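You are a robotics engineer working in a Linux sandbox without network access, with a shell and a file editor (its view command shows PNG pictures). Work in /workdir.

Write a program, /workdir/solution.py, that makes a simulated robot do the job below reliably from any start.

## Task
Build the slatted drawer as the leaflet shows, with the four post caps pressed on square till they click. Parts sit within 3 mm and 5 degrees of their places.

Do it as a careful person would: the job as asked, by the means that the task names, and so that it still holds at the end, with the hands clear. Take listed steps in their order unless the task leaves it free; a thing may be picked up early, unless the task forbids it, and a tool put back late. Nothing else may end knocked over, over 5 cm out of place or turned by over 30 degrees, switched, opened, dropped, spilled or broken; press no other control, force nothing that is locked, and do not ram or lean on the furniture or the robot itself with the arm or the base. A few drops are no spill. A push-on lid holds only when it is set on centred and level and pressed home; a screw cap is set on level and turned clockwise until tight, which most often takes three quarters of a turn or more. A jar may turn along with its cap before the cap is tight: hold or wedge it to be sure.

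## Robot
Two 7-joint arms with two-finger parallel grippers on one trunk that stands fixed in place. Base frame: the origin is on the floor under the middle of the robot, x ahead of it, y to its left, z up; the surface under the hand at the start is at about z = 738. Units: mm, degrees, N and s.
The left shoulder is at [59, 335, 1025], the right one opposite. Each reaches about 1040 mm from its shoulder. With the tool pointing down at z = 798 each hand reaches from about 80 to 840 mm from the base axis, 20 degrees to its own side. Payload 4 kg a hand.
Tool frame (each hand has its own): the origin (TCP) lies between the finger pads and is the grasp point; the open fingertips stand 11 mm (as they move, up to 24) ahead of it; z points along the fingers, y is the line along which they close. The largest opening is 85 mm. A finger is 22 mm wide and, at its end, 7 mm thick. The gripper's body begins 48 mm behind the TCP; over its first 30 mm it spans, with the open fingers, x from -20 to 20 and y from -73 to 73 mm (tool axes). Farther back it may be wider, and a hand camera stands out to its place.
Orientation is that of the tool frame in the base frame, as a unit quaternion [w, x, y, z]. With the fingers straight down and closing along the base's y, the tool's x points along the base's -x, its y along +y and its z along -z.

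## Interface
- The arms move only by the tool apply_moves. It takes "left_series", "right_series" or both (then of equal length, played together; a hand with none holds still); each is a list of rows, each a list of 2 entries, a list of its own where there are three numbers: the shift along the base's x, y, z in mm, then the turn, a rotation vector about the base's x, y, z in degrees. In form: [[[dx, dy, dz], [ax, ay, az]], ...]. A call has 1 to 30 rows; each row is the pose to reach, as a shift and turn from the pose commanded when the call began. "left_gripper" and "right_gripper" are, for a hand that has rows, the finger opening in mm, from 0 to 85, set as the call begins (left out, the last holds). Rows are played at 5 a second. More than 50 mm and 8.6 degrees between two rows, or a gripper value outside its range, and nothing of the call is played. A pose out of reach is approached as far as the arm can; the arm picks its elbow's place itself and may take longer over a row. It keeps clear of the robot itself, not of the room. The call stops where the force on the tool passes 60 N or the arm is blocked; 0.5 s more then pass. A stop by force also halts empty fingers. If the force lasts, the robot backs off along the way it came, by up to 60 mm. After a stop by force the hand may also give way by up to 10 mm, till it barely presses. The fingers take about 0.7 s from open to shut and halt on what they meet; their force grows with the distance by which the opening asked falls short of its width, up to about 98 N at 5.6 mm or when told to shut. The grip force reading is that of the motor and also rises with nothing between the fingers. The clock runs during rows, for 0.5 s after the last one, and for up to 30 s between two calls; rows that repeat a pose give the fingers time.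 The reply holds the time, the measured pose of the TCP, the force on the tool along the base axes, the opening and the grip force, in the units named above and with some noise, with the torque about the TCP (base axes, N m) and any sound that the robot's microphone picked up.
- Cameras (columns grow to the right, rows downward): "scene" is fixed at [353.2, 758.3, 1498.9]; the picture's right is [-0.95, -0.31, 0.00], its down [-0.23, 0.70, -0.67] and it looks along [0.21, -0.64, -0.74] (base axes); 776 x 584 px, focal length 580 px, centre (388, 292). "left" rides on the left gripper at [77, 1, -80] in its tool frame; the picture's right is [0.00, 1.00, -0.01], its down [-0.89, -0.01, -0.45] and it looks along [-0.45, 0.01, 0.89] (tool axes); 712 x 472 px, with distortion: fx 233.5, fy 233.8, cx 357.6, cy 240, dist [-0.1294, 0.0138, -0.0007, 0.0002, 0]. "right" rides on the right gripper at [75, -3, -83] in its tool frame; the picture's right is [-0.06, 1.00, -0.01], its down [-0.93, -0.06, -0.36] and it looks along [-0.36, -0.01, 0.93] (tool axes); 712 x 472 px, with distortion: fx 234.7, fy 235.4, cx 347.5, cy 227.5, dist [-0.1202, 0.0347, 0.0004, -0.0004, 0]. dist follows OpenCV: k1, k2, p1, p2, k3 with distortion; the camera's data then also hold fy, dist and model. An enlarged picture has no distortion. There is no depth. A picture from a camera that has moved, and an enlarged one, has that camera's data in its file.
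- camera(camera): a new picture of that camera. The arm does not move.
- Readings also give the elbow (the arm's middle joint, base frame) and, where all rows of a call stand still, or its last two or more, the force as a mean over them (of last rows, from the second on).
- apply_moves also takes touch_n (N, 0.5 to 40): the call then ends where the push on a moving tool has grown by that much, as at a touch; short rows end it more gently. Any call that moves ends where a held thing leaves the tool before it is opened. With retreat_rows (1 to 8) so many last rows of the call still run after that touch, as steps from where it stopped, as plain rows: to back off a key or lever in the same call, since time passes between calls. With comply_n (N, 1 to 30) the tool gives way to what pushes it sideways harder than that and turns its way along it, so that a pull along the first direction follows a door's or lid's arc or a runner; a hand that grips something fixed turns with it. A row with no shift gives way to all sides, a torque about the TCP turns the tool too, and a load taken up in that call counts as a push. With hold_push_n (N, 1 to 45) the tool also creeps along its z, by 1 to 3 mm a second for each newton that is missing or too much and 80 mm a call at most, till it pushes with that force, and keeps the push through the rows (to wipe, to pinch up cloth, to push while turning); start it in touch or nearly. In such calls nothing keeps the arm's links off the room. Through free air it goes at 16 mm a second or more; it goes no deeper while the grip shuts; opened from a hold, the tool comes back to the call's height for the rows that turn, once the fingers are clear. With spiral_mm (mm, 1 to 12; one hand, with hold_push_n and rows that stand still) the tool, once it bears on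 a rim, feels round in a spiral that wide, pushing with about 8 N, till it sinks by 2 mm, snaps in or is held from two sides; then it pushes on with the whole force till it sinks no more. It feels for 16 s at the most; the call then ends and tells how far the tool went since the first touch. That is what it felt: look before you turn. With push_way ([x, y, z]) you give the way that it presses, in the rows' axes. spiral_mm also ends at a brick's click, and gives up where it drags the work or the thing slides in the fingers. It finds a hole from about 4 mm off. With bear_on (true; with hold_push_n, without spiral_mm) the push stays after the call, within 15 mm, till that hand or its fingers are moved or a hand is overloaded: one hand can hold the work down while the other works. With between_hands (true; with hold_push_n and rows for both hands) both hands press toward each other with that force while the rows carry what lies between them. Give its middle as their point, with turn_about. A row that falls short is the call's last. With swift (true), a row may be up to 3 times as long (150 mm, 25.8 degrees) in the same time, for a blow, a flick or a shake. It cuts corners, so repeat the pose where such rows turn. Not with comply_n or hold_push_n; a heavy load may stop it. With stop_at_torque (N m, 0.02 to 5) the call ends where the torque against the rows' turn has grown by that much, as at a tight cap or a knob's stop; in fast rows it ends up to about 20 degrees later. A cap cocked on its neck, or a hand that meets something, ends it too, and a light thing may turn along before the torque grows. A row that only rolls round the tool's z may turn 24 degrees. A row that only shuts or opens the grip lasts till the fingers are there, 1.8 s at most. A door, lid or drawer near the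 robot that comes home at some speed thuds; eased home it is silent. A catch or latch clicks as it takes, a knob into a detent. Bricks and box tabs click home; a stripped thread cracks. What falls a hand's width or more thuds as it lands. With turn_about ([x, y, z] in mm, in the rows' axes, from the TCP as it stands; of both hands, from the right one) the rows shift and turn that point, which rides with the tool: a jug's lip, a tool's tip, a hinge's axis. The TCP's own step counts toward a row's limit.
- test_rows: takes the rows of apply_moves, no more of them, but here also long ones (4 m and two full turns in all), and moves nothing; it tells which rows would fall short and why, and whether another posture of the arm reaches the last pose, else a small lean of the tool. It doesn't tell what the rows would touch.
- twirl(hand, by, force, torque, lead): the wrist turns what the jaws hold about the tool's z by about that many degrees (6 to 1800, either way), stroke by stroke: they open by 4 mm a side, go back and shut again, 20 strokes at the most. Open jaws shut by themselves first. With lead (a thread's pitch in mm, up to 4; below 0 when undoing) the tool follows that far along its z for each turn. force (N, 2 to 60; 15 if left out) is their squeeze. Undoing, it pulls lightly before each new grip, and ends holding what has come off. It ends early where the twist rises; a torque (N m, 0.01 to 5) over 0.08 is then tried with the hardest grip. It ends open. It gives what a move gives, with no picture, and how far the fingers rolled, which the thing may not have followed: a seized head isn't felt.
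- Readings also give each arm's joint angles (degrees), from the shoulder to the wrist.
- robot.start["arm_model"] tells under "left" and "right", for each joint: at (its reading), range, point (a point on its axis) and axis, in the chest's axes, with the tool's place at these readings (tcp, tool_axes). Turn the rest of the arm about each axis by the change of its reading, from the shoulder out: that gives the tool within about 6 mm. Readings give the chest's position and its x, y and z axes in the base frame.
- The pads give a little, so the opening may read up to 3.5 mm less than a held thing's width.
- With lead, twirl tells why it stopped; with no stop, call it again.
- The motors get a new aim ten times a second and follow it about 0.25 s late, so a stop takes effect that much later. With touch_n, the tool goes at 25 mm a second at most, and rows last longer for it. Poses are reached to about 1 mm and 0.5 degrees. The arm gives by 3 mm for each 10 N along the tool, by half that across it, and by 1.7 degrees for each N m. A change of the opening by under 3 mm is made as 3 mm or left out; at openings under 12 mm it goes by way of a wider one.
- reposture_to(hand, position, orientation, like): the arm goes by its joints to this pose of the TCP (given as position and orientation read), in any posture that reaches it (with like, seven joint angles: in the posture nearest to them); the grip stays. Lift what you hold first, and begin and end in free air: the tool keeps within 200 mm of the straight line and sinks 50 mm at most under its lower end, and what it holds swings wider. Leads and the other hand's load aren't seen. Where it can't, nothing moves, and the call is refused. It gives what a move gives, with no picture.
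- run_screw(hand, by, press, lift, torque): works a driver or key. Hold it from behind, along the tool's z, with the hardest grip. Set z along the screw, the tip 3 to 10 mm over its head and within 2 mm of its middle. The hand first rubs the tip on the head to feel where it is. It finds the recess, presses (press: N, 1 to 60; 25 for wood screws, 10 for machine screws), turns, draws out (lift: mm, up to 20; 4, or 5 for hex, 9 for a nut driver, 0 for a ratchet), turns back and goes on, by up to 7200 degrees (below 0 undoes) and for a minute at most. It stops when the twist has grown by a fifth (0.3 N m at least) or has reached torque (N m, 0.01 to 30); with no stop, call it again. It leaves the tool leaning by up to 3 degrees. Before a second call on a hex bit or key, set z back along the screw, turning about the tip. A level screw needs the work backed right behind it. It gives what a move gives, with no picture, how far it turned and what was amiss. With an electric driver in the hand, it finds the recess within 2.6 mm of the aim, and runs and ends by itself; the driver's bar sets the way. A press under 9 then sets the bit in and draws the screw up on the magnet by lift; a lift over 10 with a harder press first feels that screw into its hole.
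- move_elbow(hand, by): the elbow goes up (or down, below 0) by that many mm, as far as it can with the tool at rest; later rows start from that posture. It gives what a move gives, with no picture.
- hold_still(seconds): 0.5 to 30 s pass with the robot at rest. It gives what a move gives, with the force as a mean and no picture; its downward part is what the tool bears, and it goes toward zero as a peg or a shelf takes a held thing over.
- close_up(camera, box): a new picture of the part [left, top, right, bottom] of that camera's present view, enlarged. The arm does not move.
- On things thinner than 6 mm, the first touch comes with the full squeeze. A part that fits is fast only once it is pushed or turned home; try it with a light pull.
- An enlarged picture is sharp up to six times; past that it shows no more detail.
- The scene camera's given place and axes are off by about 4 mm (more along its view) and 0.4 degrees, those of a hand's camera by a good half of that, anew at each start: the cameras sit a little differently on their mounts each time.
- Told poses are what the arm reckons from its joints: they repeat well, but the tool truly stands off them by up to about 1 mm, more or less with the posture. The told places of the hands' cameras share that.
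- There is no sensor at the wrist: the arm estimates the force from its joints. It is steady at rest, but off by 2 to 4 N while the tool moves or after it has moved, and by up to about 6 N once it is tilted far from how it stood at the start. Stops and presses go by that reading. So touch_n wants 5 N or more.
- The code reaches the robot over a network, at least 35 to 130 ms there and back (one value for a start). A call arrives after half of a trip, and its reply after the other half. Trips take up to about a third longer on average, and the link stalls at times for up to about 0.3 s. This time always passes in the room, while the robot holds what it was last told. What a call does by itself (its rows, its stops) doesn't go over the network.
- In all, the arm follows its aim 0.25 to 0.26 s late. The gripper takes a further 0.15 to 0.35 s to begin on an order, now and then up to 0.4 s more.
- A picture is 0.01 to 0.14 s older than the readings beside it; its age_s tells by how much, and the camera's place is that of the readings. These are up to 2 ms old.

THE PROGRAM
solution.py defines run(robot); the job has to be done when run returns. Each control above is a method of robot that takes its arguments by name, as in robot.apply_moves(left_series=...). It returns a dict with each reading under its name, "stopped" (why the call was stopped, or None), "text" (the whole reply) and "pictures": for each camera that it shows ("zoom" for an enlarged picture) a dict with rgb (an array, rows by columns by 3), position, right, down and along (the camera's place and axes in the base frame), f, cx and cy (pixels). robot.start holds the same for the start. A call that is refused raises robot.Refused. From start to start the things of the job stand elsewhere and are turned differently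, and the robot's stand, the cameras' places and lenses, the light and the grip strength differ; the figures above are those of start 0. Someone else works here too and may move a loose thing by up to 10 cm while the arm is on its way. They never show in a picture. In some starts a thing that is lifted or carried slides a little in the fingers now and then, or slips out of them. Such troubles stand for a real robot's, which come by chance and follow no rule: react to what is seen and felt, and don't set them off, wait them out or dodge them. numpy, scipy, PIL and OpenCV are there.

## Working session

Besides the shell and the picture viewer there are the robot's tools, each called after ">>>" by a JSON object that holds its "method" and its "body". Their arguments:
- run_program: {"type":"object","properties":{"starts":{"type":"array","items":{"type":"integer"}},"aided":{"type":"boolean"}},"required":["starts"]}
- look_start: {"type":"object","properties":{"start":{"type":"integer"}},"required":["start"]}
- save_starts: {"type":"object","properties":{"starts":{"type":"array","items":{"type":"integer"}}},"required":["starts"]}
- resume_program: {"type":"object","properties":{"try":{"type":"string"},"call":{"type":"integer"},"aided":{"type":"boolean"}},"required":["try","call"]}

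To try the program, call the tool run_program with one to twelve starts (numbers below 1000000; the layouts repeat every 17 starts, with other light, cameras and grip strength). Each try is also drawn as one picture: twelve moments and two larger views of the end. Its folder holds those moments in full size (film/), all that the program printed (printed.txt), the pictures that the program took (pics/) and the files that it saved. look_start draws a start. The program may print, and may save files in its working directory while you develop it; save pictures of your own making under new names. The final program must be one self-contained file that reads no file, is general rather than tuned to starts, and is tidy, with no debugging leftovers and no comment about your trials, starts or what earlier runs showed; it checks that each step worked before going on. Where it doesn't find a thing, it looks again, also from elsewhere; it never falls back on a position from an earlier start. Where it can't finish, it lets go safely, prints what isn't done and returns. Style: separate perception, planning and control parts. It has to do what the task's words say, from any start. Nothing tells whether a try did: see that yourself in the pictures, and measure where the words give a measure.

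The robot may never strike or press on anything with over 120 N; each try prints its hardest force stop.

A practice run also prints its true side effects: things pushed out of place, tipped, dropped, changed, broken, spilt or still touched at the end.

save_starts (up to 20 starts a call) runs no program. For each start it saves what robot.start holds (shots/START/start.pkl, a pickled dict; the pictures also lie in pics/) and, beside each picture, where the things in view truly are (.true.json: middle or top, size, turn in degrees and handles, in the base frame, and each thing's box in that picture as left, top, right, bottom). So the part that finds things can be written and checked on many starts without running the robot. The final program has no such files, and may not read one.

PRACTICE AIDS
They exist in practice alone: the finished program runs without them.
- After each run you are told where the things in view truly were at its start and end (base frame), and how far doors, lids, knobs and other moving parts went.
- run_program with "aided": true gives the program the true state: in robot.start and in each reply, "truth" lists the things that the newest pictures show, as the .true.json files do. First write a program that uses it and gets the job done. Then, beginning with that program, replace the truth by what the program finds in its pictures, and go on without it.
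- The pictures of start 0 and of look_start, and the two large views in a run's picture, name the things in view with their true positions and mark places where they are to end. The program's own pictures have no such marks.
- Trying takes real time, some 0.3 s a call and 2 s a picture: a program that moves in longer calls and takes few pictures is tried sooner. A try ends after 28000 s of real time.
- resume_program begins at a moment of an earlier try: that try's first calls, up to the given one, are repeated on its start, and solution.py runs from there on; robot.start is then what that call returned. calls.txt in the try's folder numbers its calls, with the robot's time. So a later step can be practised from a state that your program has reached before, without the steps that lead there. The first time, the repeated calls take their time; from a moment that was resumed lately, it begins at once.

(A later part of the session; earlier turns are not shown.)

>>> {"method": "run_program", "body": {"starts": [0,1,2,3,4,5,6,7,8,9,10,13], "aided": true}}

```text
start 0: the program ran to its end; ended at 719 s after 377 calls; force stops 0; side effects: none; picture: runs/011_start0/film.png
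truly, at the start (base frame, mm): drawer bottom middle [531.0, 40.0, 747.0], turned -85.0 degrees; corner post middle [680.0, -174.0, 798.0], turned 140.0 degrees; corner post middle [645.0, -216.0, 798.0], turned 44.0 degrees; corner post middle [610.0, -258.0, 798.0], turned -40.0 degrees; corner post middle [575.0, -300.0, 798.0], turned -42.0 degrees; long slat middle [432.0, 406.0, 771.0], turned 74.0 degrees; long slat middle [463.0, 397.0, 771.0], turned 74.0 degrees; long slat middle [494.0, 389.0, 771.0], turned 74.0 degrees; long slat middle [525.0, 380.0, 771.0], turned 74.0 degrees; short slat middle [694.0, 316.0, 771.0], turned 71.0 degrees; short slat middle [725.0, 305.0, 771.0], turned 71.0 degrees; short slat middle [755.0, 294.0, 771.0], turned 71.0 degrees; short slat middle [785.0, 284.0, 771.0], turned 71.0 degrees; divider middle [816.0, 273.0, 795.0], turned 71.0 degrees; post cap middle [564.0, -158.0, 745.0], turned -4.0 degrees; post cap middle [326.0, -105.0, 745.0], turned 94.0 degrees
truly, at the end (base frame, mm): drawer bottom middle [534.0, 44.0, 747.0], turned -84.0 degrees; corner post middle [589.0, 159.0, 796.0], turned -174.0 degrees; corner post middle [611.0, -58.0, 796.0], turned 96.0 degrees; corner post middle [479.0, -71.0, 796.0], turned 6.0 degrees; corner post middle [457.0, 145.0, 796.0], turned -84.0 degrees; long slat middle [600.0, 51.0, 820.0], turned -84.0 degrees; long slat middle [468.0, 36.0, 777.0], turned -84.0 degrees; long slat middle [600.0, 51.0, 777.0], turned -84.0 degrees; long slat middle [468.0, 37.0, 820.0], turned 96.0 degrees; short slat middle [545.0, -65.0, 777.0], turned 6.0 degrees; short slat middle [523.0, 152.0, 777.0], turned -174.0 degrees; short slat middle [523.0, 152.0, 820.0], turned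 -174.0 degrees; short slat middle [545.0, -65.0, 820.0], turned -174.0 degrees; divider middle [534.0, 44.0, 785.0], turned -174.0 degrees; post cap middle [611.0, -58.0, 848.0], turned 96.0 degrees; post cap middle [457.0, 145.0, 848.0], turned -174.0 degrees

start 1: the program ran to its end; ended at 703 s after 392 calls; force stops 0; side effects: none; picture: runs/011_start1/film.png
truly, at the start (base frame, mm): drawer bottom middle [581.0, 165.0, 746.0], turned -70.0 degrees; corner post middle [488.0, 8.0, 796.0], turned 11.0 degrees; corner post middle [498.0, -46.0, 796.0], turned -164.0 degrees; corner post middle [508.0, -99.0, 796.0], turned 7.0 degrees; corner post middle [518.0, -153.0, 796.0], turned 99.0 degrees; long slat middle [383.0, 415.0, 769.0], turned 104.0 degrees; long slat middle [414.0, 423.0, 769.0], turned 104.0 degrees; long slat middle [445.0, 431.0, 769.0], turned 104.0 degrees; long slat middle [475.0, 438.0, 769.0], turned -76.0 degrees; short slat middle [598.0, 427.0, 769.0], turned 96.0 degrees; short slat middle [630.0, 430.0, 769.0], turned 96.0 degrees; short slat middle [661.0, 433.0, 769.0], turned 96.0 degrees; short slat middle [693.0, 436.0, 769.0], turned 96.0 degrees; divider middle [726.0, 426.0, 793.0], turned 96.0 degrees; post cap middle [423.0, 184.0, 744.0], turned -98.0 degrees; post cap middle [607.0, -162.0, 744.0], turned 21.0 degrees
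truly, at the end (base frame, mm): drawer bottom middle [581.0, 166.0, 746.0], turned -70.0 degrees; corner post middle [606.0, 290.0, 794.0], turned -160.0 degrees; corner post middle [482.0, 245.0, 794.0], turned -70.0 degrees; corner post middle [680.0, 86.0, 794.0], turned 110.0 degrees; corner post middle [555.0, 42.0, 794.0], turned 20.0 degrees; long slat middle [643.0, 189.0, 817.0], turned 110.0 degrees; long slat middle [519.0, 144.0, 817.0], turned 110.0 degrees; long slat middle [643.0, 189.0, 775.0], turned 110.0 degrees; long slat middle [519.0, 144.0, 775.0], turned 110.0 degrees; short slat middle [617.0, 64.0, 775.0], turned -160.0 degrees; short slat middle [544.0, 268.0, 775.0], turned -160.0 degrees; short slat middle [544.0, 268.0, 817.0], turned 20.0 degrees; short slat middle [618.0, 64.0, 817.0], turned -160.0 degrees; divider middle [581.0, 166.0, 784.0], turned -160.0 degrees; post cap middle [482.0, 245.0, 846.0], turned -70.0 degrees; post cap middle [555.0, 42.0, 846.0], turned 20.0 degrees

start 2: the program ran to its end; ended at 394 s after 232 calls; force stops 0; side effects: none; picture: runs/011_start2/film.png
truly, at the start (base frame, mm): drawer bottom middle [443.0, 229.0, 745.0], turned -73.0 degrees; corner post middle [592.0, 51.0, 802.0], turned 178.0 degrees; corner post middle [594.0, -11.0, 802.0], turned 6.0 degrees; corner post middle [597.0, -73.0, 802.0], turned 2.0 degrees; corner post middle [599.0, -135.0, 802.0], turned 92.0 degrees; long slat middle [313.0, 510.0, 772.0], turned 89.0 degrees; long slat middle [350.0, 510.0, 772.0], turned 89.0 degrees; long slat middle [386.0, 509.0, 772.0], turned 89.0 degrees; long slat middle [422.0, 509.0, 772.0], turned 89.0 degrees; short slat middle [542.0, 537.0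, 772.0], turned -47.0 degrees; short slat middle [568.0, 562.0, 772.0], turned 134.0 degrees; short slat middle [594.0, 588.0, 772.0], turned 134.0 degrees; short slat middle [621.0, 613.0, 772.0], turned 134.0 degrees; divider middle [647.0, 638.0, 799.0], turned 134.0 degrees; post cap middle [660.0, 174.0, 742.0], turned 105.0 degrees; post cap middle [747.0, -44.0, 742.0], turned -153.0 degrees
truly, at the end (base frame, mm): drawer bottom middle [443.0, 230.0, 745.0], turned -73.0 degrees; corner post middle [335.0, 326.0, 800.0], turned -73.0 degrees; corner post middle [551.0, 135.0, 800.0], turned 107.0 degrees; corner post middle [533.0, 468.0, 749.0], turned 59.0 degrees; corner post middle [599.0, -135.0, 802.0], turned 92.0 degrees; long slat middle [313.0, 510.0, 772.0], turned 89.0 degrees; long slat middle [350.0, 510.0, 772.0], turned 89.0 degrees; long slat middle [386.0, 509.0, 772.0], turned 89.0 degrees; long slat middle [422.0, 509.0, 772.0], turned 89.0 degrees; short slat middle [542.0, 537.0, 772.0], turned -47.0 degrees; short slat middle [568.0, 562.0, 772.0], turned 134.0 degrees; short slat middle [595.0, 588.0, 772.0], turned 134.0 degrees; short slat middle [621.0, 613.0, 772.0], turned 134.0 degrees; divider middle [647.0, 638.0, 799.0], turned 134.0 degrees; post cap middle [660.0, 174.0, 742.0], turned 105.0 degrees; post cap middle [747.0, -44.0, 742.0], turned -153.0 degrees

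start 3: the program ran to its end; ended at 692 s after 373 calls; force stops 0; side effects: none; picture: runs/011_start3/film.png
truly, at the start (base frame, mm): drawer bottom middle [597.0, 38.0, 756.0], turned 5.0 degrees; corner post middle [621.0, -107.0, 810.0], turned 10.0 degrees; corner post middle [626.0, -166.0, 810.0], turned -86.0 degrees; corner post middle [630.0, -224.0, 810.0], turned -171.0 degrees; corner post middle [635.0, -283.0, 810.0], turned 8.0 degrees; long slat middle [414.0, 276.0, 782.0], turned 95.0 degrees; long slat middle [449.0, 279.0, 782.0], turned 95.0 degrees; long slat middle [483.0, 281.0, 782.0], turned 95.0 degrees; long slat middle [517.0, 284.0, 782.0], turned 95.0 degrees; short slat middle [587.0, 333.0, 782.0], turned 89.0 degrees; short slat middle [622.0, 332.0, 782.0], turned 88.0 degrees; short slat middle [656.0, 330.0, 782.0], turned 88.0 degrees; short slat middle [691.0, 329.0, 782.0], turned 88.0 degrees; divider middle [725.0, 328.0, 807.0], turned 88.0 degrees; post cap middle [515.0, -159.0, 754.0], turned 58.0 degrees; post cap middle [769.0, -247.0, 754.0], turned 49.0 degrees
truly, at the end (base frame, mm): drawer bottom middle [595.0, 37.0, 756.0], turned 5.0 degrees; corner post middle [717.0, -24.0, 808.0], turned 95.0 degrees; corner post middle [706.0, 117.0, 808.0], turned -175.0 degrees; corner post middle [485.0, -43.0, 808.0], turned 5.0 degrees; corner post middle [473.0, 99.0, 808.0], turned -85.0 degrees; long slat middle [590.0, 108.0, 833.0], turned -175.0 degrees; long slat middle [602.0, -33.0, 833.0], turned -175.0 degrees; long slat middle [589.0, 108.0, 788.0], turned 4.0 degrees; long slat middle [601.0, -34.0, 788.0], turned -175.0 degrees; short slat middle [712.0, 47.0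, 788.0], turned -85.0 degrees; short slat middle [479.0, 28.0, 788.0], turned 95.0 degrees; short slat middle [712.0, 47.0, 833.0], turned -85.0 degrees; short slat middle [479.0, 28.0, 833.0], turned 95.0 degrees; divider middle [596.0, 37.0, 797.0], turned 95.0 degrees; post cap middle [706.0, 117.0, 864.0], turned 94.0 degrees; post cap middle [717.0, -24.0, 864.0], turned 5.0 degrees

start 4: the program ran to its end; ended at 610 s after 360 calls; force stops 0; side effects: none; picture: runs/011_start4/film.png
truly, at the start (base frame, mm): drawer bottom middle [390.0, -53.0, 752.0], turned -92.0 degrees; corner post middle [492.0, -258.0, 809.0], turned -13.0 degrees; corner post middle [478.0, -318.0, 809.0], turned -103.0 degrees; corner post middle [464.0, -377.0, 809.0], turned 171.0 degrees; corner post middle [449.0, -437.0, 809.0], turned -16.0 degrees; long slat middle [319.0, 236.0, 779.0], turned 85.0 degrees; long slat middle [355.0, 233.0, 779.0], turned 85.0 degrees; long slat middle [391.0, 230.0, 779.0], turned -95.0 degrees; long slat middle [427.0, 226.0, 779.0], turned 85.0 degrees; short slat middle [519.0, 246.0, 779.0], turned 82.0 degrees; short slat middle [554.0, 241.0, 779.0], turned 82.0 degrees; short slat middle [590.0, 235.0, 779.0], turned 82.0 degrees; short slat middle [626.0, 230.0, 779.0], turned 82.0 degrees; divider middle [661.0, 225.0, 806.0], turned 82.0 degrees; post cap middle [302.0, -359.0, 750.0], turned 94.0 degrees; post cap middle [257.0, -265.0, 750.0], turned -178.0 degrees
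truly, at the end (base frame, mm): drawer bottom middle [391.0, -55.0, 752.0], turned -92.0 degrees; corner post middle [312.0, -174.0, 807.0], turned -3.0 degrees; corner post middle [322.0, 70.0, 807.0], turned -93.0 degrees; corner post middle [471.0, 64.0, 807.0], turned 178.0 degrees; corner post middle [461.0, -180.0, 807.0], turned 88.0 degrees; long slat middle [466.0, -58.0, 786.0], turned 88.0 degrees; long slat middle [317.0, -52.0, 786.0], turned 88.0 degrees; long slat middle [466.0, -58.0, 833.0], turned -92.0 degrees; long slat middle [439.0, 520.0, 767.0], turned 87.0 degrees; short slat middle [387.0, -177.0, 786.0], turned 178.0 degrees; short slat middle [396.0, 67.0, 786.0], turned 177.0 degrees; short slat middle [590.0, 235.0, 779.0], turned 82.0 degrees; short slat middle [625.0, 230.0, 779.0], turned 82.0 degrees; divider middle [519.0, 246.0, 806.0], turned 82.0 degrees; post cap middle [302.0, -359.0, 750.0], turned 94.0 degrees; post cap middle [257.0, -265.0, 750.0], turned -178.0 degrees

start 5: the program ran to its end; ended at 425 s after 255 calls; force stops 0; side effects: none; picture: runs/011_start5/film.png
truly, at the start (base frame, mm): drawer bottom middle [519.0, 167.0, 739.0], turned -83.0 degrees; corner post middle [518.0, -40.0, 792.0], turned 4.0 degrees; corner post middle [522.0, -97.0, 792.0], turned -80.0 degrees; corner post middle [526.0, -155.0, 792.0], turned -82.0 degrees; corner post middle [530.0, -212.0, 792.0], turned 7.0 degrees; long slat middle [354.0, 484.0, 765.0], turned 74.0 degrees; long slat middle [386.0, 475.0, 765.0], turned 74.0 degrees; long slat middle [419.0, 466.0, 765.0], turned 74.0 degrees; long slat middle [451.0, 457.0, 765.0], turned 74.0 degrees; short slat middle [555.0, 473.0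, 765.0], turned 85.0 degrees; short slat middle [589.0, 471.0, 765.0], turned 86.0 degrees; short slat middle [622.0, 469.0, 765.0], turned 86.0 degrees; short slat middle [656.0, 467.0, 765.0], turned 86.0 degrees; divider middle [689.0, 465.0, 789.0], turned 86.0 degrees; post cap middle [513.0, -294.0, 737.0], turned -134.0 degrees; post cap middle [682.0, 111.0, 737.0], turned -88.0 degrees
truly, at the end (base frame, mm): drawer bottom middle [520.0, 167.0, 739.0], turned -83.0 degrees; corner post middle [604.0, 64.0, 790.0], turned 97.0 degrees; corner post middle [437.0, 271.0, 790.0], turned -83.0 degrees; corner post middle [574.0, 290.0, 790.0], turned -172.0 degrees; corner post middle [486.0, -279.0, 743.0], turned -62.0 degrees; long slat middle [354.0, 484.0, 765.0], turned 74.0 degrees; long slat middle [386.0, 475.0, 765.0], turned 74.0 degrees; long slat middle [419.0, 466.0, 765.0], turned 74.0 degrees; long slat middle [451.0, 457.0, 765.0], turned 74.0 degrees; short slat middle [555.0, 473.0, 765.0], turned 85.0 degrees; short slat middle [589.0, 471.0, 765.0], turned 86.0 degrees; short slat middle [622.0, 469.0, 765.0], turned 86.0 degrees; short slat middle [656.0, 467.0, 765.0], turned 86.0 degrees; divider middle [689.0, 465.0, 789.0], turned 86.0 degrees; post cap middle [516.0, -300.0, 737.0], turned -136.0 degrees; post cap middle [682.0, 111.0, 737.0], turned -88.0 degrees

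start 6: the program ran to its end; ended at 638 s after 380 calls; force stops 0; side effects: none; picture: runs/011_start6/film.png
truly, at the start (base frame, mm): drawer bottom middle [582.0, -73.0, 757.0], turned 170.0 degrees; corner post middle [490.0, -246.0, 809.0], turned -32.0 degrees; corner post middle [461.0, -293.0, 809.0], turned -122.0 degrees; corner post middle [431.0, -340.0, 809.0], turned -116.0 degrees; corner post middle [402.0, -387.0, 809.0], turned -126.0 degrees; long slat middle [375.0, 209.0, 782.0], turned 78.0 degrees; long slat middle [407.0, 202.0, 782.0], turned 78.0 degrees; long slat middle [439.0, 195.0, 782.0], turned 78.0 degrees; long slat middle [476.0, 210.0, 782.0], turned 78.0 degrees; short slat middle [590.0, 227.0, 782.0], turned 105.0 degrees; short slat middle [622.0, 235.0, 782.0], turned 105.0 degrees; short slat middle [653.0, 244.0, 782.0], turned 105.0 degrees; short slat middle [685.0, 252.0, 782.0], turned 105.0 degrees; divider middle [716.0, 261.0, 806.0], turned 105.0 degrees; post cap middle [301.0, -437.0, 756.0], turned -114.0 degrees; post cap middle [318.0, -77.0, 756.0], turned -170.0 degrees
truly, at the end (base frame, mm): drawer bottom middle [583.0, -73.0, 757.0], turned 169.0 degrees; corner post middle [461.0, -118.0, 807.0], turned -11.0 degrees; corner post middle [679.0, -160.0, 807.0], turned 79.0 degrees; corner post middle [487.0, 14.0, 807.0], turned -101.0 degrees; corner post middle [704.0, -28.0, 807.0], turned 169.0 degrees; long slat middle [569.0, -139.0, 788.0], turned -11.0 degrees; long slat middle [596.0, -7.0, 788.0], turned -11.0 degrees; long slat middle [469.0, -451.0, 762.0], turned 82.0 degrees; long slat middle [595.0, -6.0, 831.0], turned 169.0 degrees; short slat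 middle [691.0, -93.0, 788.0], turned 79.0 degrees; short slat middle [474.0, -52.0, 788.0], turned 79.0 degrees; short slat middle [474.0, -52.0, 831.0], turned 79.0 degrees; short slat middle [685.0, 252.0, 782.0], turned 105.0 degrees; divider middle [591.0, 226.0, 806.0], turned 105.0 degrees; post cap middle [301.0, -437.0, 756.0], turned -114.0 degrees; post cap middle [318.0, -77.0, 756.0], turned -170.0 degrees

start 7: the program ran to its end; ended at 548 s after 309 calls; force stops 0; side effects: none; picture: runs/011_start7/film.png
truly, at the start (base frame, mm): drawer bottom middle [564.0, 72.0, 753.0], turned 97.0 degrees; corner post middle [568.0, -106.0, 803.0], turned -7.0 degrees; corner post middle [558.0, -159.0, 803.0], turned -101.0 degrees; corner post middle [547.0, -213.0, 803.0], turned -103.0 degrees; corner post middle [537.0, -266.0, 803.0], turned -105.0 degrees; long slat middle [483.0, 373.0, 777.0], turned 68.0 degrees; long slat middle [512.0, 361.0, 777.0], turned 68.0 degrees; long slat middle [542.0, 349.0, 777.0], turned 68.0 degrees; long slat middle [572.0, 337.0, 777.0], turned 68.0 degrees; short slat middle [676.0, 318.0, 777.0], turned -66.0 degrees; short slat middle [705.0, 331.0, 777.0], turned 114.0 degrees; short slat middle [734.0, 344.0, 777.0], turned 114.0 degrees; short slat middle [763.0, 357.0, 777.0], turned 114.0 degrees; divider middle [792.0, 371.0, 800.0], turned -66.0 degrees; post cap middle [411.0, -118.0, 751.0], turned -154.0 degrees; post cap middle [327.0, -92.0, 751.0], turned -93.0 degrees
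truly, at the end (base frame, mm): drawer bottom middle [563.0, 72.0, 753.0], turned 97.0 degrees; corner post middle [614.0, 188.0, 801.0], turned -174.0 degrees; corner post middle [642.0, -26.0, 801.0], turned 99.0 degrees; corner post middle [483.0, 171.0, 801.0], turned -82.0 degrees; corner post middle [512.0, -43.0, 801.0], turned 7.0 degrees; long slat middle [483.0, 373.0, 777.0], turned 68.0 degrees; long slat middle [455.0, 508.0, 765.0], turned -95.0 degrees; long slat middle [542.0, 349.0, 777.0], turned 68.0 degrees; long slat middle [497.0, 63.0, 782.0], turned 98.0 degrees; short slat middle [675.0, 318.0, 777.0], turned -66.0 degrees; short slat middle [548.0, 179.0, 782.0], turned -173.0 degrees; short slat middle [734.0, 344.0, 777.0], turned 114.0 degrees; short slat middle [763.0, 357.0, 777.0], turned 114.0 degrees; divider middle [792.0, 371.0, 800.0], turned -66.0 degrees; post cap middle [411.0, -118.0, 751.0], turned -154.0 degrees; post cap middle [327.0, -92.0, 751.0], turned -93.0 degrees

start 8: the program ran to its end; ended at 676 s after 351 calls; force stops 0; side effects: none; picture: runs/011_start8/film.png
truly, at the start (base frame, mm): drawer bottom middle [435.0, 106.0, 740.0], turned -180.0 degrees; corner post middle [478.0, -82.0, 794.0], turned 40.0 degrees; corner post middle [516.0, -127.0, 794.0], turned 135.0 degrees; corner post middle [554.0, -172.0, 794.0], turned 37.0 degrees; corner post middle [591.0, -217.0, 794.0], turned 134.0 degrees; long slat middle [308.0, 368.0, 766.0], turned 66.0 degrees; long slat middle [340.0, 354.0, 766.0], turned 66.0 degrees; long slat middle [372.0, 340.0, 766.0], turned 66.0 degrees; long slat middle [403.0, 327.0, 766.0], turned 66.0 degrees; short slat middle [515.0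, 356.0, 766.0], turned 68.0 degrees; short slat middle [547.0, 343.0, 766.0], turned 68.0 degrees; short slat middle [578.0, 330.0, 766.0], turned 68.0 degrees; short slat middle [610.0, 317.0, 766.0], turned 68.0 degrees; divider middle [642.0, 304.0, 791.0], turned 68.0 degrees; post cap middle [407.0, -115.0, 738.0], turned -108.0 degrees; post cap middle [313.0, -217.0, 738.0], turned -90.0 degrees
truly, at the end (base frame, mm): drawer bottom middle [435.0, 106.0, 740.0], turned -180.0 degrees; corner post middle [552.0, 177.0, 792.0], turned -180.0 degrees; corner post middle [318.0, 35.0, 792.0], turned 1.0 degrees; corner post middle [552.0, 35.0, 792.0], turned 90.0 degrees; corner post middle [318.0, 177.0, 792.0], turned -90.0 degrees; long slat middle [435.0, 177.0, 817.0], turned 0.0 degrees; long slat middle [434.0, 35.0, 817.0], turned 0.0 degrees; long slat middle [435.0, 177.0, 772.0], turned 0.0 degrees; long slat middle [435.0, 35.0, 772.0], turned 0.0 degrees; short slat middle [552.0, 105.0, 772.0], turned -90.0 degrees; short slat middle [318.0, 106.0, 772.0], turned -90.0 degrees; short slat middle [552.0, 106.0, 817.0], turned -90.0 degrees; short slat middle [318.0, 105.0, 817.0], turned -90.0 degrees; divider middle [435.0, 106.0, 781.0], turned -90.0 degrees; post cap middle [318.0, 35.0, 848.0], turned 0.0 degrees; post cap middle [552.0, 177.0, 848.0], turned -90.0 degrees

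start 9: the program ran to its end; ended at 340 s after 198 calls; force stops 0; side effects: none; picture: runs/011_start9/film.png
truly, at the start (base frame, mm): drawer bottom middle [572.0, 83.0, 746.0], turned -96.0 degrees; corner post middle [604.0, -214.0, 798.0], turned 127.0 degrees; corner post middle [637.0, -259.0, 798.0], turned 34.0 degrees; corner post middle [670.0, -305.0, 798.0], turned 121.0 degrees; corner post middle [704.0, -351.0, 798.0], turned 132.0 degrees; long slat middle [409.0, 439.0, 771.0], turned 81.0 degrees; long slat middle [442.0, 434.0, 771.0], turned 81.0 degrees; long slat middle [475.0, 429.0, 771.0], turned 81.0 degrees; long slat middle [508.0, 424.0, 771.0], turned 81.0 degrees; short slat middle [612.0, 401.0, 771.0], turned 77.0 degrees; short slat middle [644.0, 394.0, 771.0], turned 77.0 degrees; short slat middle [677.0, 386.0, 771.0], turned -104.0 degrees; short slat middle [709.0, 379.0, 771.0], turned 77.0 degrees; divider middle [741.0, 372.0, 795.0], turned 77.0 degrees; post cap middle [678.0, -19.0, 744.0], turned -102.0 degrees; post cap middle [440.0, -238.0, 744.0], turned 63.0 degrees
truly, at the end (base frame, mm): drawer bottom middle [573.0, 83.0, 746.0], turned -96.0 degrees; corner post middle [604.0, -214.0, 798.0], turned 127.0 degrees; corner post middle [637.0, -260.0, 798.0], turned 34.0 degrees; corner post middle [630.0, -36.0, 796.0], turned 84.0 degrees; corner post middle [703.0, -351.0, 798.0], turned 132.0 degrees; long slat middle [409.0, 439.0, 771.0], turned 81.0 degrees; long slat middle [442.0, 434.0, 771.0], turned 81.0 degrees; long slat middle [475.0, 429.0, 771.0], turned 81.0 degrees; long slat middle [508.0, 424.0, 771.0], turned 81.0 degrees; short slat middle [612.0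, 401.0, 771.0], turned 77.0 degrees; short slat middle [644.0, 394.0, 771.0], turned 77.0 degrees; short slat middle [677.0, 386.0, 771.0], turned -104.0 degrees; short slat middle [709.0, 379.0, 771.0], turned 77.0 degrees; divider middle [741.0, 372.0, 795.0], turned 77.0 degrees; post cap middle [678.0, -19.0, 744.0], turned -102.0 degrees; post cap middle [440.0, -238.0, 744.0], turned 63.0 degrees

start 10: the program ran to its end; ended at 641 s after 346 calls; force stops 0; side effects: none; picture: runs/011_start10/film.png
truly, at the start (base frame, mm): drawer bottom middle [583.0, 39.0, 746.0], turned -102.0 degrees; corner post middle [639.0, -201.0, 796.0], turned -20.0 degrees; corner post middle [625.0, -254.0, 796.0], turned -15.0 degrees; corner post middle [611.0, -306.0, 796.0], turned 159.0 degrees; corner post middle [596.0, -359.0, 796.0], turned -111.0 degrees; long slat middle [382.0, 342.0, 770.0], turned 82.0 degrees; long slat middle [414.0, 338.0, 770.0], turned 82.0 degrees; long slat middle [446.0, 333.0, 770.0], turned 82.0 degrees; long slat middle [477.0, 329.0, 770.0], turned 82.0 degrees; short slat middle [600.0, 335.0, 770.0], turned 97.0 degrees; short slat middle [632.0, 339.0, 770.0], turned 97.0 degrees; short slat middle [664.0, 343.0, 770.0], turned 97.0 degrees; short slat middle [695.0, 346.0, 770.0], turned 97.0 degrees; divider middle [727.0, 350.0, 793.0], turned 97.0 degrees; post cap middle [434.0, 76.0, 744.0], turned -145.0 degrees; post cap middle [739.0, -440.0, 744.0], turned 173.0 degrees
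truly, at the end (base frame, mm): drawer bottom middle [582.0, 38.0, 746.0], turned -102.0 degrees; corner post middle [541.0, 158.0, 794.0], turned -102.0 degrees; corner post middle [496.0, -53.0, 794.0], turned -12.0 degrees; corner post middle [669.0, 130.0, 794.0], turned 168.0 degrees; corner post middle [624.0, -81.0, 794.0], turned 78.0 degrees; long slat middle [647.0, 25.0, 818.0], turned 78.0 degrees; long slat middle [518.0, 52.0, 818.0], turned -102.0 degrees; long slat middle [647.0, 24.0, 776.0], turned -102.0 degrees; long slat middle [518.0, 52.0, 776.0], turned 78.0 degrees; short slat middle [605.0, 144.0, 776.0], turned 168.0 degrees; short slat middle [560.0, -67.0, 776.0], turned 168.0 degrees; short slat middle [560.0, -68.0, 818.0], turned 168.0 degrees; short slat middle [605.0, 144.0, 818.0], turned 168.0 degrees; divider middle [583.0, 38.0, 784.0], turned 168.0 degrees; post cap middle [669.0, 130.0, 846.0], turned -12.0 degrees; post cap middle [624.0, -81.0, 846.0], turned 168.0 degrees

start 13: the program ran to its end; ended at 594 s after 314 calls; force stops 0; side effects: sd long on the floor; picture: runs/011_start13/film.png
truly, at the start (base frame, mm): drawer bottom middle [593.0, -23.0, 758.0], turned 71.0 degrees; corner post middle [566.0, -225.0, 809.0], turned -27.0 degrees; corner post middle [544.0, -276.0, 809.0], turned 162.0 degrees; corner post middle [522.0, -326.0, 809.0], turned -20.0 degrees; corner post middle [500.0, -377.0, 809.0], turned 152.0 degrees; long slat middle [507.0, 300.0, 782.0], turned 78.0 degrees; long slat middle [539.0, 293.0, 782.0], turned -101.0 degrees; long slat middle [570.0, 287.0, 782.0], turned 78.0 degrees; long slat middle [602.0, 280.0, 782.0], turned 78.0 degrees; short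 slat middle [732.0, 251.0, 782.0], turned -101.0 degrees; short slat middle [764.0, 245.0, 782.0], turned 79.0 degrees; short slat middle [795.0, 239.0, 782.0], turned 79.0 degrees; short slat middle [827.0, 232.0, 782.0], turned 79.0 degrees; divider middle [859.0, 226.0, 806.0], turned 79.0 degrees; post cap middle [658.0, -217.0, 756.0], turned -154.0 degrees; post cap middle [487.0, -449.0, 756.0], turned -122.0 degrees
truly, at the end (base frame, mm): drawer bottom middle [590.0, -21.0, 758.0], turned 72.0 degrees; corner post middle [492.0, -104.0, 807.0], turned -18.0 degrees; corner post middle [619.0, -146.0, 807.0], turned 72.0 degrees; corner post middle [561.0, 104.0, 807.0], turned -110.0 degrees; corner post middle [687.0, 62.0, 807.0], turned 161.0 degrees; long slat middle [653.0, -43.0, 788.0], turned -108.0 degrees; long slat middle [539.0, 293.0, 782.0], turned -101.0 degrees; long slat middle [570.0, 287.0, 782.0], turned 79.0 degrees; long slat middle [441.0, 664.0, 13.0], turned -74.0 degrees; short slat middle [556.0, -125.0, 788.0], turned 162.0 degrees; short slat middle [625.0, 82.0, 788.0], turned -18.0 degrees; short slat middle [717.0, 257.0, 782.0], turned 48.0 degrees; short slat middle [741.0, 235.0, 782.0], turned 48.0 degrees; divider middle [766.0, 213.0, 806.0], turned 48.0 degrees; post cap middle [658.0, -217.0, 756.0], turned -154.0 degrees; post cap middle [487.0, -449.0, 756.0], turned -122.0 degrees
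```

```bash
cd /workdir && for s in 0 1 3 8 10; do echo == $s; grep -E 'TROUBLE|END|   !' runs/011_start$s/log.txt | grep -v 'heard: snap$' | cut -c1-170; done; for s in 2 4 5 6 7 9 13; do echo == $s; grep -m1 -B5 TROUBLE runs/011_start$s/log.txt | cut -c1-230; grep -E 'TROUBLE|heard' runs/011_start$s/log.txt | tail -n +2; done
```

```text
== 0
298  568.3    ! reposture_to 
377  718.5 END cpu 38 n=15 worst shift 2.2 post cap yaw 0 corner post tilt 0 corner post
== 1
111  207.6    ! apply_moves stopped in row 7 (left hand): the held thing left the tool; the commanded pose is now the measured one
111  207.6 TROUBLE a corner post slipped out of the left hand
392  703.3 END cpu 41 n=15 worst shift 2.1 corner post yaw 0 corner post tilt 0 corner post
== 3
  2    6.7    ! reposture_to 
323  593.6    ! reposture_to 
373  691.5 END cpu 38 n=15 worst shift 2.4 corner post yaw 1 long slat tilt 0 corner post
== 8
351  675.5 END cpu 36 n=15 worst shift 1.7 corner post yaw 1 corner post tilt 0 corner post
== 10
346  640.8 END cpu 34 n=15 worst shift 3.0 corner post yaw 0 corner post tilt 0 corner post
== 2
172  288.8   sunk corner post (0, 2.8) 14 N, to 13.7 of 4 [0.7 0.7] [0.7, 0.1, 0.3]
174  290.4   load corner post 0.98 [0.1 -0.2 0.5 | 0.0 0.1 -0.0] [0.2 0.4 0.1]  err(-0.9 0.1 1.7, 0.3 tilt 1)
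174  290.4   track drawer bottom 0.79 0.64 [-0.1 0.1 -1.4 | -0.0 0.0 -0.0] [0.1 0.2 0.3] 
176  293.1   sunk corner post (0, -2.8) 6 N, to 13.1 of 4 [0.5 0. ] [1.5, 0.3, 0.5]
177  294.5   sunk corner post (0, -2.8) 14 N, to 13.1 of 4 [0.3 0.3] [1.5, -0.8, -0.2]
178  296.3 TROUBLE a corner post does not go in
213  347.7    ! apply_moves heard: thud
== 4
304  514.9   sunk long slat (0, -2.8) 5 N, to 39.3 of 42.6 [0.1 0.4] [1.1, 0.4, 1.6]
305  514.9   load long slat 0.86 [-0.1 0.5 -14.5 | 0.1 1.5 0.2] [0.5 2.4 2.2]  err(1.7 1.0 -6.0, -0.5 tilt 12)
305  514.9   track drawer bottom 0.84 0.82 [-0.3 -0.4 -0.8 | 0.1 0.0 0.2] [0.1 0.1 0.1] 
306  517.6   sunk long slat (0, -2.8) 6 N, to 30.7 of 5.5 [-0.3  0.3] [0.4, 1.6, 2.0]
307  518.8   sunk long slat (0, -2.8) 9 N, to 30.6 of 5.5 [0. 0.] [0.6, 0.8, 1.1]
308  521.4 TROUBLE a long slat does not go in
342  569.6    ! apply_moves heard: thud
== 5
 69  134.4 TRANSFER corner post right tilt 0 cost 0.8 seat [-116.  -71.    0.]
 72  143.5   track post holder 0.93 0.83 [-0.9 -0.9 0.3 | 0.0 0.1 0.2] [0.1 0.1 0.2] 
 72  143.5   pinpoint corner post 0.95 0.95 [-0.1 0.9 0.0 | 0.0 0.0 -0.6] [0.1 0.2] err(-0.1 0.6 0.4, -0.5 tilt 0)
 75  149.9   gripped corner post 25.6 25.7 30.2
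 77  153.7    ! apply_moves stopped in row 5 (right hand): the held thing left the tool; the commanded pose is now the measured one
 78  155.0 TROUBLE a corner post slipped out of the right hand
155  264.7 TROUBLE no corner post can be taken to its place
203  337.2 TROUBLE no corner post can be taken to its place
== 6
323  546.1   sunk long slat (0, 2.8) 8 N, to 40.3 of 38.0 [ 1.2 -0. ] [0.2, 0.8, -0.6]
325  548.0   load long slat 0.67 [0.0 -0.1 0.1 | -0.0 0.3 -0.0] [0.5 1.  0.5]  err(-13.8 1.1 -14.5, 0.6 tilt 16)
325  548.0   track drawer bottom 0.79 0.71 [-0.3 -0.3 -1.7 | -0.0 0.0 0.0] [0.1 0.1 0.2] 
327  550.9   sunk long slat (0, -2.8) 5 N, to 39.5 of 38.0 [ 1.3 -0. ] [1.0, -0.3, -1.0]
328  552.2   sunk long slat (0, -2.8) 8 N, to 39.6 of 38.0 [ 1.4 -0.3] [-0.1, 1.1, -0.6]
329  554.1 TROUBLE a long slat does not go in
372  620.3    ! apply_moves heard: thud
== 7
250  450.9   sunk long slat (0, 2.8) 9 N, to 17.3 of 5.5 [ 0.9 -0.7] [-0.1, 2.6, 2.0]
252  455.5   load long slat 0.87 [-0.1 0.2 6.6 | 0.0 -3.1 0.2] [0.6 2.6 1.5]  err(1.5 -0.3 -10.3, 0.6 tilt 2)
252  455.5   track drawer bottom 0.94 0.93 [-2.2 0.1 -2.3 | 0.0 0.0 0.0] [0.1 0.1 0.1] 
255  459.0   sunk long slat (0, -2.8) 5 N, to 95.6 of 79.3 [-0.1 -1.2] [-1.5, 1.6, 0.6]
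256  460.3   sunk long slat (0, -2.8) 8 N, to 95.4 of 79.3 [-0.7 -0.9] [0.7, 0.7, 1.5]
257  461.7 TROUBLE a long slat does not go in
292  509.6    ! apply_moves heard: thud, thud
== 9
   post cap err(0.4 0.2 -0.7, 0.5 tilt 0) 
   post cap err(0.5 -0.2 -0.1, 0.5 tilt 0) 
   post cap at(494 -442 744, 79)
 56   98.7 TRANSFER corner post right tilt 0 cost 0.8 seat [-116.  -71.    0.]
 59  125.1   track post holder 0.32 0.27 [-1.0 -0.2 -0.9 | -0.0 0.0 -0.3] [0.2 0.2 0.5] 
 59  125.1 TROUBLE a corner post is not where it was seen
114  203.9 TROUBLE no corner post can be taken to its place
146  242.0 TROUBLE no corner post can be taken to its place
== 13
259  497.7   load long slat 0.9 [-0.0 0.3 7.9 | 0.0 0.9 -0.1] [0.6 2.4 1.6]  err(-1.4 0.1 10.9, 0.2 tilt 25)
259  497.7   track drawer bottom 0.87 0.86 [-0.2 0.5 -1.8 | -0.1 -0.2 -0.1] [0.1 0.1 0.2] 
261  501.1   sunk long slat (0, -2.8) 5 N, to 77.0 of 80.1 [-0.6 -0.3] [1.4, 1.6, 1.1]
262  501.1   load long slat 0.9 [-0.0 -0.6 9.0 | -0.0 -9.9 -0.3] [0.5 3.2 3.5]  err(-1.9 0.4 14.4, -0.1 tilt 25)
262  501.1   track drawer bottom 0.78 0.68 [-0.0 -0.8 -1.4 | 0.3 -0.0 0.1] [0.1 0.1 0.1] 
263  504.1 TROUBLE a long slat does not go in
297  553.5    ! apply_moves heard: thud, thud
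```

```bash
cd /workdir && for s in 2 4 6 7 13; do echo == $s; grep '^.\{11\}calibration [01]' runs/011_start$s/log.txt; n=$(grep -n TRANSFER runs/011_start$s/log.txt | tail -1 | cut -d: -f1); sed -n "$n,$((n+13))p" runs/011_start$s/log.txt | cut -c1-4,11-150 | sed 's/corner post\|long slat\|drawer bottom//'; done
```

```text
== 2
 57  103.2 calibration 1.0632 735.2 0.91 [0.3 2.8 5.2 | 0.1 0.2 -0.1] [1.6 -1.2 4.4 | 0.1 -0.3 -0.0] err(-0.3 0.6 -0.7, 0.1 tilt 0) ['true 1.0698 [735.0, 754.0]']
105  TRANSFER  left tilt 0 cost 0.8 seat [116. -71.   0.]
107    track post holder 0.99 0.96 [0.3 -0.1 0.4 | -0.1 -0.1 -0.1] [0.2 0.1 0.2] 
107    pinpoint  0.98 0.98 [-0.0 0.0 -0.0 | -0.0 -0.0 0.1] [0.1 0.2] err(-0.1 0.4 -0.4, -0.3 tilt 0)
110    gripped  27.6 27.6 60.4
114    load  0.96 [-0.0 0.4 1.0 | -0.1 -0.0 0.0] [0.2 0.5 0.1]  err(-1.4 0.8 1.3, -0.4 tilt 0)
114    track  0.78 0.7 [-0.0 1.2 -1.2 | 0.0 0.1 -0.2] [0.1 0.2 0.2] 
116    sunk  (0, 0) 6 N, to 12.9 of 4 [ 0.3 -0.2] [0.9, -0.1, 0.2]
117    sunk  (0, 0) 14 N, to 11.9 of 4 [-0.1 -0. ] [0.8, 0.0, 0.4]
119    load  0.99 [-0.0 -0.3 0.5 | 0.1 -0.1 -0.0] [0.2 0.4 0.1]  err(-0.6 0.8 1.2, 0.6 tilt 0)
119    track  0.79 0.65 [-0.1 0.2 -1.2 | 0.0 0.1 0.2] [0.1 0.2 0.2] 
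121    sunk  (1.4, 0) 6 N, to 13.0 of 4 [0.2 0.4] [0.5, -0.5, 0.7]
122    sunk  (1.4, 0) 14 N, to 13.0 of 4 [-0.1  0.5] [0.1, -0.9, 1.4]
124    load  0.95 [0.1 -0.0 0.0 | -0.0 0.1 -0.0] [0.2 0.4 0.1]  err(-0.5 0.6 1.4, 0.0 tilt 1)
124    track  0.79 0.66 [0.5 0.3 -1.0 | 0.0 0.1 0.1] [0.1 0.3 0.3] 
== 4
 55   92.1 calibration 1.0567 742.8 0.94 [2.7 0.4 0.3 | 0.0 -0.2 0.1] [0.3 -1.9 1.5 | -0.1 0.1 0.2] err(0.3 -0.4 -0.2, 0.1 tilt 0) ['true 1.0581 [743.0, 762.0]']
211  TRANSFER  left tilt 0 cost 2.4 seat [ 0. 71. 45.]
213    track long rack 0.99 0.97 [-0.2 -0.3 -0.4 | 0.0 0.0 0.1] [0.1 0.1 0.2] 
213    pinpoint  0.99 0.99 [0.0 -0.0 -0.0 | 0.0 0.0 0.0] [0.3 0.1] err(-0.5 -0.2 -0.0, -0.0 tilt 0)
216    gripped  8.4 8.5 36.5
219    load  0.98 [-0.1 0.5 -4.0 | 0.0 0.0 0.2] [0.2 1.4 0.2]  err(0.5 1.0 -3.9, -0.5 tilt 0)
219    track  0.87 0.84 [-0.8 0.4 -2.4 | 0.0 -0.0 -0.2] [0.1 0.1 0.1] 
221    sunk  (0, 0) 5 N, to 39.5 of 42.6 [-0.6 -0.6] [1.3, -0.4, 0.6]
222    load  0.96 [0.2 0.1 -4.5 | 0.0 3.6 0.2] [0.4 1.5 0.9]  err(1.0 0.3 -5.9, -0.7 tilt 0)
222    track  0.87 0.82 [0.3 0.0 -2.5 | 0.0 0.1 0.0] [0.1 0.1 0.1] 
224    load  0.97 [0.3 -0.2 5.0 | -0.0 -2.3 -0.0] [0.5 1.6 1.1]  err(1.9 0.4 -2.7, -0.6 tilt 0)
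224    track  0.88 0.84 [-0.2 0.1 -2.3 | -0.0 0.0 -0.0] [0.1 0.1 0.1] 
226    sunk  (1.4, 0) 5 N, to 39.0 of 42.6 [ 0.  -0.1] [0.6, 0.1, 0.5]
227    load  0.94 [-0.2 0.2 -6.0 | 0.0 0.9 0.1] [0.4 1.6 0.9]  err(1.1 0.7 -7.5, -0.7 tilt 1)
227    track  0.9 0.88 [0.4 0.1 -2.2 | 0.1 0.0 0.0] [0.1 0.1 0.1] 
== 6
 55   89.4 calibration 0.9579 748.5 0.95 [1.9 -1.6 -0.0 | -0.2 0.4 0.2] [-0.7 -0.5 0.3 | 0.0 -0.2 -0.3] err(-0.0 -0.3 -0.3, -0.2 tilt 0) ['true 0.9581 [749.0, 766.0]']
250  TRANSFER  right tilt 0 cost 2.4 seat [ 0. 71. 45.]
253    track long rack 0.93 0.85 [-2.3 -9.9 -1.0 | -0.0 0.1 -0.1] [0.2 0.1 0.3] 
253    pinpoint  0.92 0.17 [0.1 0.5 0.0 | -0.0 0.0 -0.0] [0.7 0.1] err(-3.0 -12.6 -0.6, -0.1 tilt 0)
256    gripped  7.8 7.7 65.5
259    load  0.8 [-0.0 0.7 5.1 | 0.0 0.0 0.0] [0.2 1.  0.2]  err(-14.2 -0.1 1.6, 0.4 tilt 4)
259    track  0.84 0.8 [-0.4 -0.2 -1.2 | -0.1 0.0 0.1] [0.1 0.1 0.2] 
261    sunk  (0, 0) 5 N, to 45.0 of 38.0 [ 0.7 -0.8] [-0.1, -2.0, 0.3]
262    sunk  (0, 0) 8 N, to 44.5 of 38.0 [ 0.5 -0.5] [-0.1, -0.3, 0.5]
264    load  0.74 [-0.0 -0.3 -2.1 | -0.0 -2.3 -0.2] [0.6 1.9 1. ]  err(-14.6 -0.2 -2.5, 0.1 tilt 3)
264    track  0.84 0.8 [0.3 0.2 -1.2 | -0.1 0.0 0.1] [0.1 0.1 0.2] 
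266    sunk  (1.4, 0) 5 N, to 44.4 of 38.0 [ 1.4 -0.3] [-1.7, -0.3, -0.4]
267    sunk  (1.4, 0) 8 N, to 42.9 of 38.0 [ 2.1 -1.1] [0.0, 1.6, -0.2]
269    load  0.78 [-0.1 0.2 0.6 | 0.0 2.9 0.1] [0.6 1.8 0.8]  err(-14.3 0.5 1.3, -0.2 tilt 7)
269    track  0.85 0.79 [0.0 -0.2 -1.4 | -0.1 0.1 -0.0] [0.1 0.1 0.2] 
== 7
 55   90.7 calibration 0.9374 744.4 0.95 [2.2 0.6 1.3 | 0.1 0.2 0.1] [-3.3 -0.3 1.0 | 0.1 -0.0 0.1] err(-0.5 -0.3 -0.6, 0.3 tilt 0) ['true 0.9395 [744.0, 761.0]']
163  TRANSFER  left tilt 0 cost 2.6 seat [  0. -71.   0.]
165    track long rack 0.85 0.66 [0.0 -0.4 -0.2 | -0.1 0.0 -0.0] [0.1 0.1 0.2] 
165    pinpoint  1.0 1.0 [0.1 0.1 -0.0 | -0.0 -0.0 -0.1] [0.3 0.1] err(0.3 -1.0 -0.2, 0.3 tilt 0)
168    gripped  7.5 7.5 39.0
171    load  0.95 [0.1 0.2 -2.2 | 0.0 0.0 -0.1] [0.2 1.6 0.2]  err(0.1 0.5 -2.0, 0.6 tilt 1)
171    track  0.91 0.87 [0.0 0.4 -2.1 | 0.1 -0.0 0.0] [0.1 0.1 0.1] 
173    sunk  (0, 0) 5 N, to 76.0 of 79.3 [-0.4 -0.3] [0.1, -0.7, 1.6]
174    load  0.87 [0.7 -0.1 -6.8 | 0.0 -2.3 -0.1] [0.4 2.3 0.9]  err(0.7 0.3 -10.3, -0.3 tilt 1)
174    track  0.92 0.92 [-0.0 0.0 -2.3 | 0.2 -0.2 -0.1] [0.1 0.1 0.1] 
176    load  0.9 [0.3 -0.2 2.7 | -0.0 1.2 0.0] [0.4 2.4 0.9]  err(1.0 0.4 -6.9, -0.3 tilt 1)
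176    track  0.89 0.86 [0.3 0.3 -1.5 | 0.0 -0.0 0.1] [0.1 0.1 0.1] 
178    sunk  (1.4, 0) 5 N, to 76.2 of 79.3 [ 0.1 -0.3] [-1.8, 0.6, 1.4]
179    load  0.94 [0.3 0.1 -5.4 | 0.0 -1.9 0.0] [0.4 2.3 0.9]  err(1.4 -0.2 -13.1, 0.1 tilt 1)
179    track  0.9 0.87 [-0.2 -0.2 -1.7 | 0.0 -0.1 -0.0] [0.1 0.1 0.1] 
== 13
 55   95.0 calibration 0.9461 749.3 0.93 [0.7 1.7 -0.2 | -0.2 0.2 -0.2] [1.5 -1.2 3.0 | -0.0 0.1 0.2] err(0.0 0.2 -0.7, 0.5 tilt 0) ['true 0.9512 [749.0, 767.0]']
166  TRANSFER  left tilt 0 cost 2.5 seat [ 0. 71.  0.]
168    track long rack 0.92 0.82 [0.3 -0.2 -0.4 | -0.0 0.0 0.0] [0.1 0.1 0.2] 
168    pinpoint  1.0 1.0 [0.1 0.5 0.0 | -0.0 0.0 -0.0] [0.3 0.1] err(0.0 -0.6 0.0, -0.4 tilt 0)
171    gripped  7.8 7.6 31.8
175    load  0.97 [0.1 -0.1 -7.6 | -0.0 0.0 0.1] [0.2 1.7 0.2]  err(0.7 -0.0 -7.5, -0.1 tilt 0)
175    track  0.91 0.9 [0.1 0.3 -1.5 | -0.2 0.2 0.1] [0.1 0.1 0.2] 
177    sunk  (0, 0) 5 N, to 77.5 of 80.1 [ 0.4 -0.5] [0.2, -0.4, 3.1]
178    load  0.91 [-0.5 0.2 -11.4 | 0.0 -0.3 0.3] [0.5 2.  1.6]  err(0.6 -0.1 -18.9, -1.0 tilt 0)
178    track  0.96 0.95 [-0.4 0.0 -0.7 | -0.0 0.1 0.0] [0.1 0.1 0.1] 
180    sunk  (0, 0) 6 N, to 19.4 of 5.5 [ 0.8 -1.3] [0.6, 1.3, 2.0]
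181    sunk  (0, 0) 9 N, to 19.4 of 5.5 [ 0.4 -0.9] [1.2, -0.6, 1.7]
183    load  0.92 [0.8 -0.1 7.2 | -0.0 0.1 -0.0] [0.4 2.1 1.2]  err(0.9 -0.7 -12.2, -0.6 tilt 0)
183    track  0.93 0.91 [-0.2 -0.0 -1.2 | -0.1 0.2 0.1] [0.1 0.1 0.1] 
185    sunk  (1.4, 0) 5 N, to 77.1 of 80.1 [-0.5 -0.5] [0.7, -1.2, 1.3]
```

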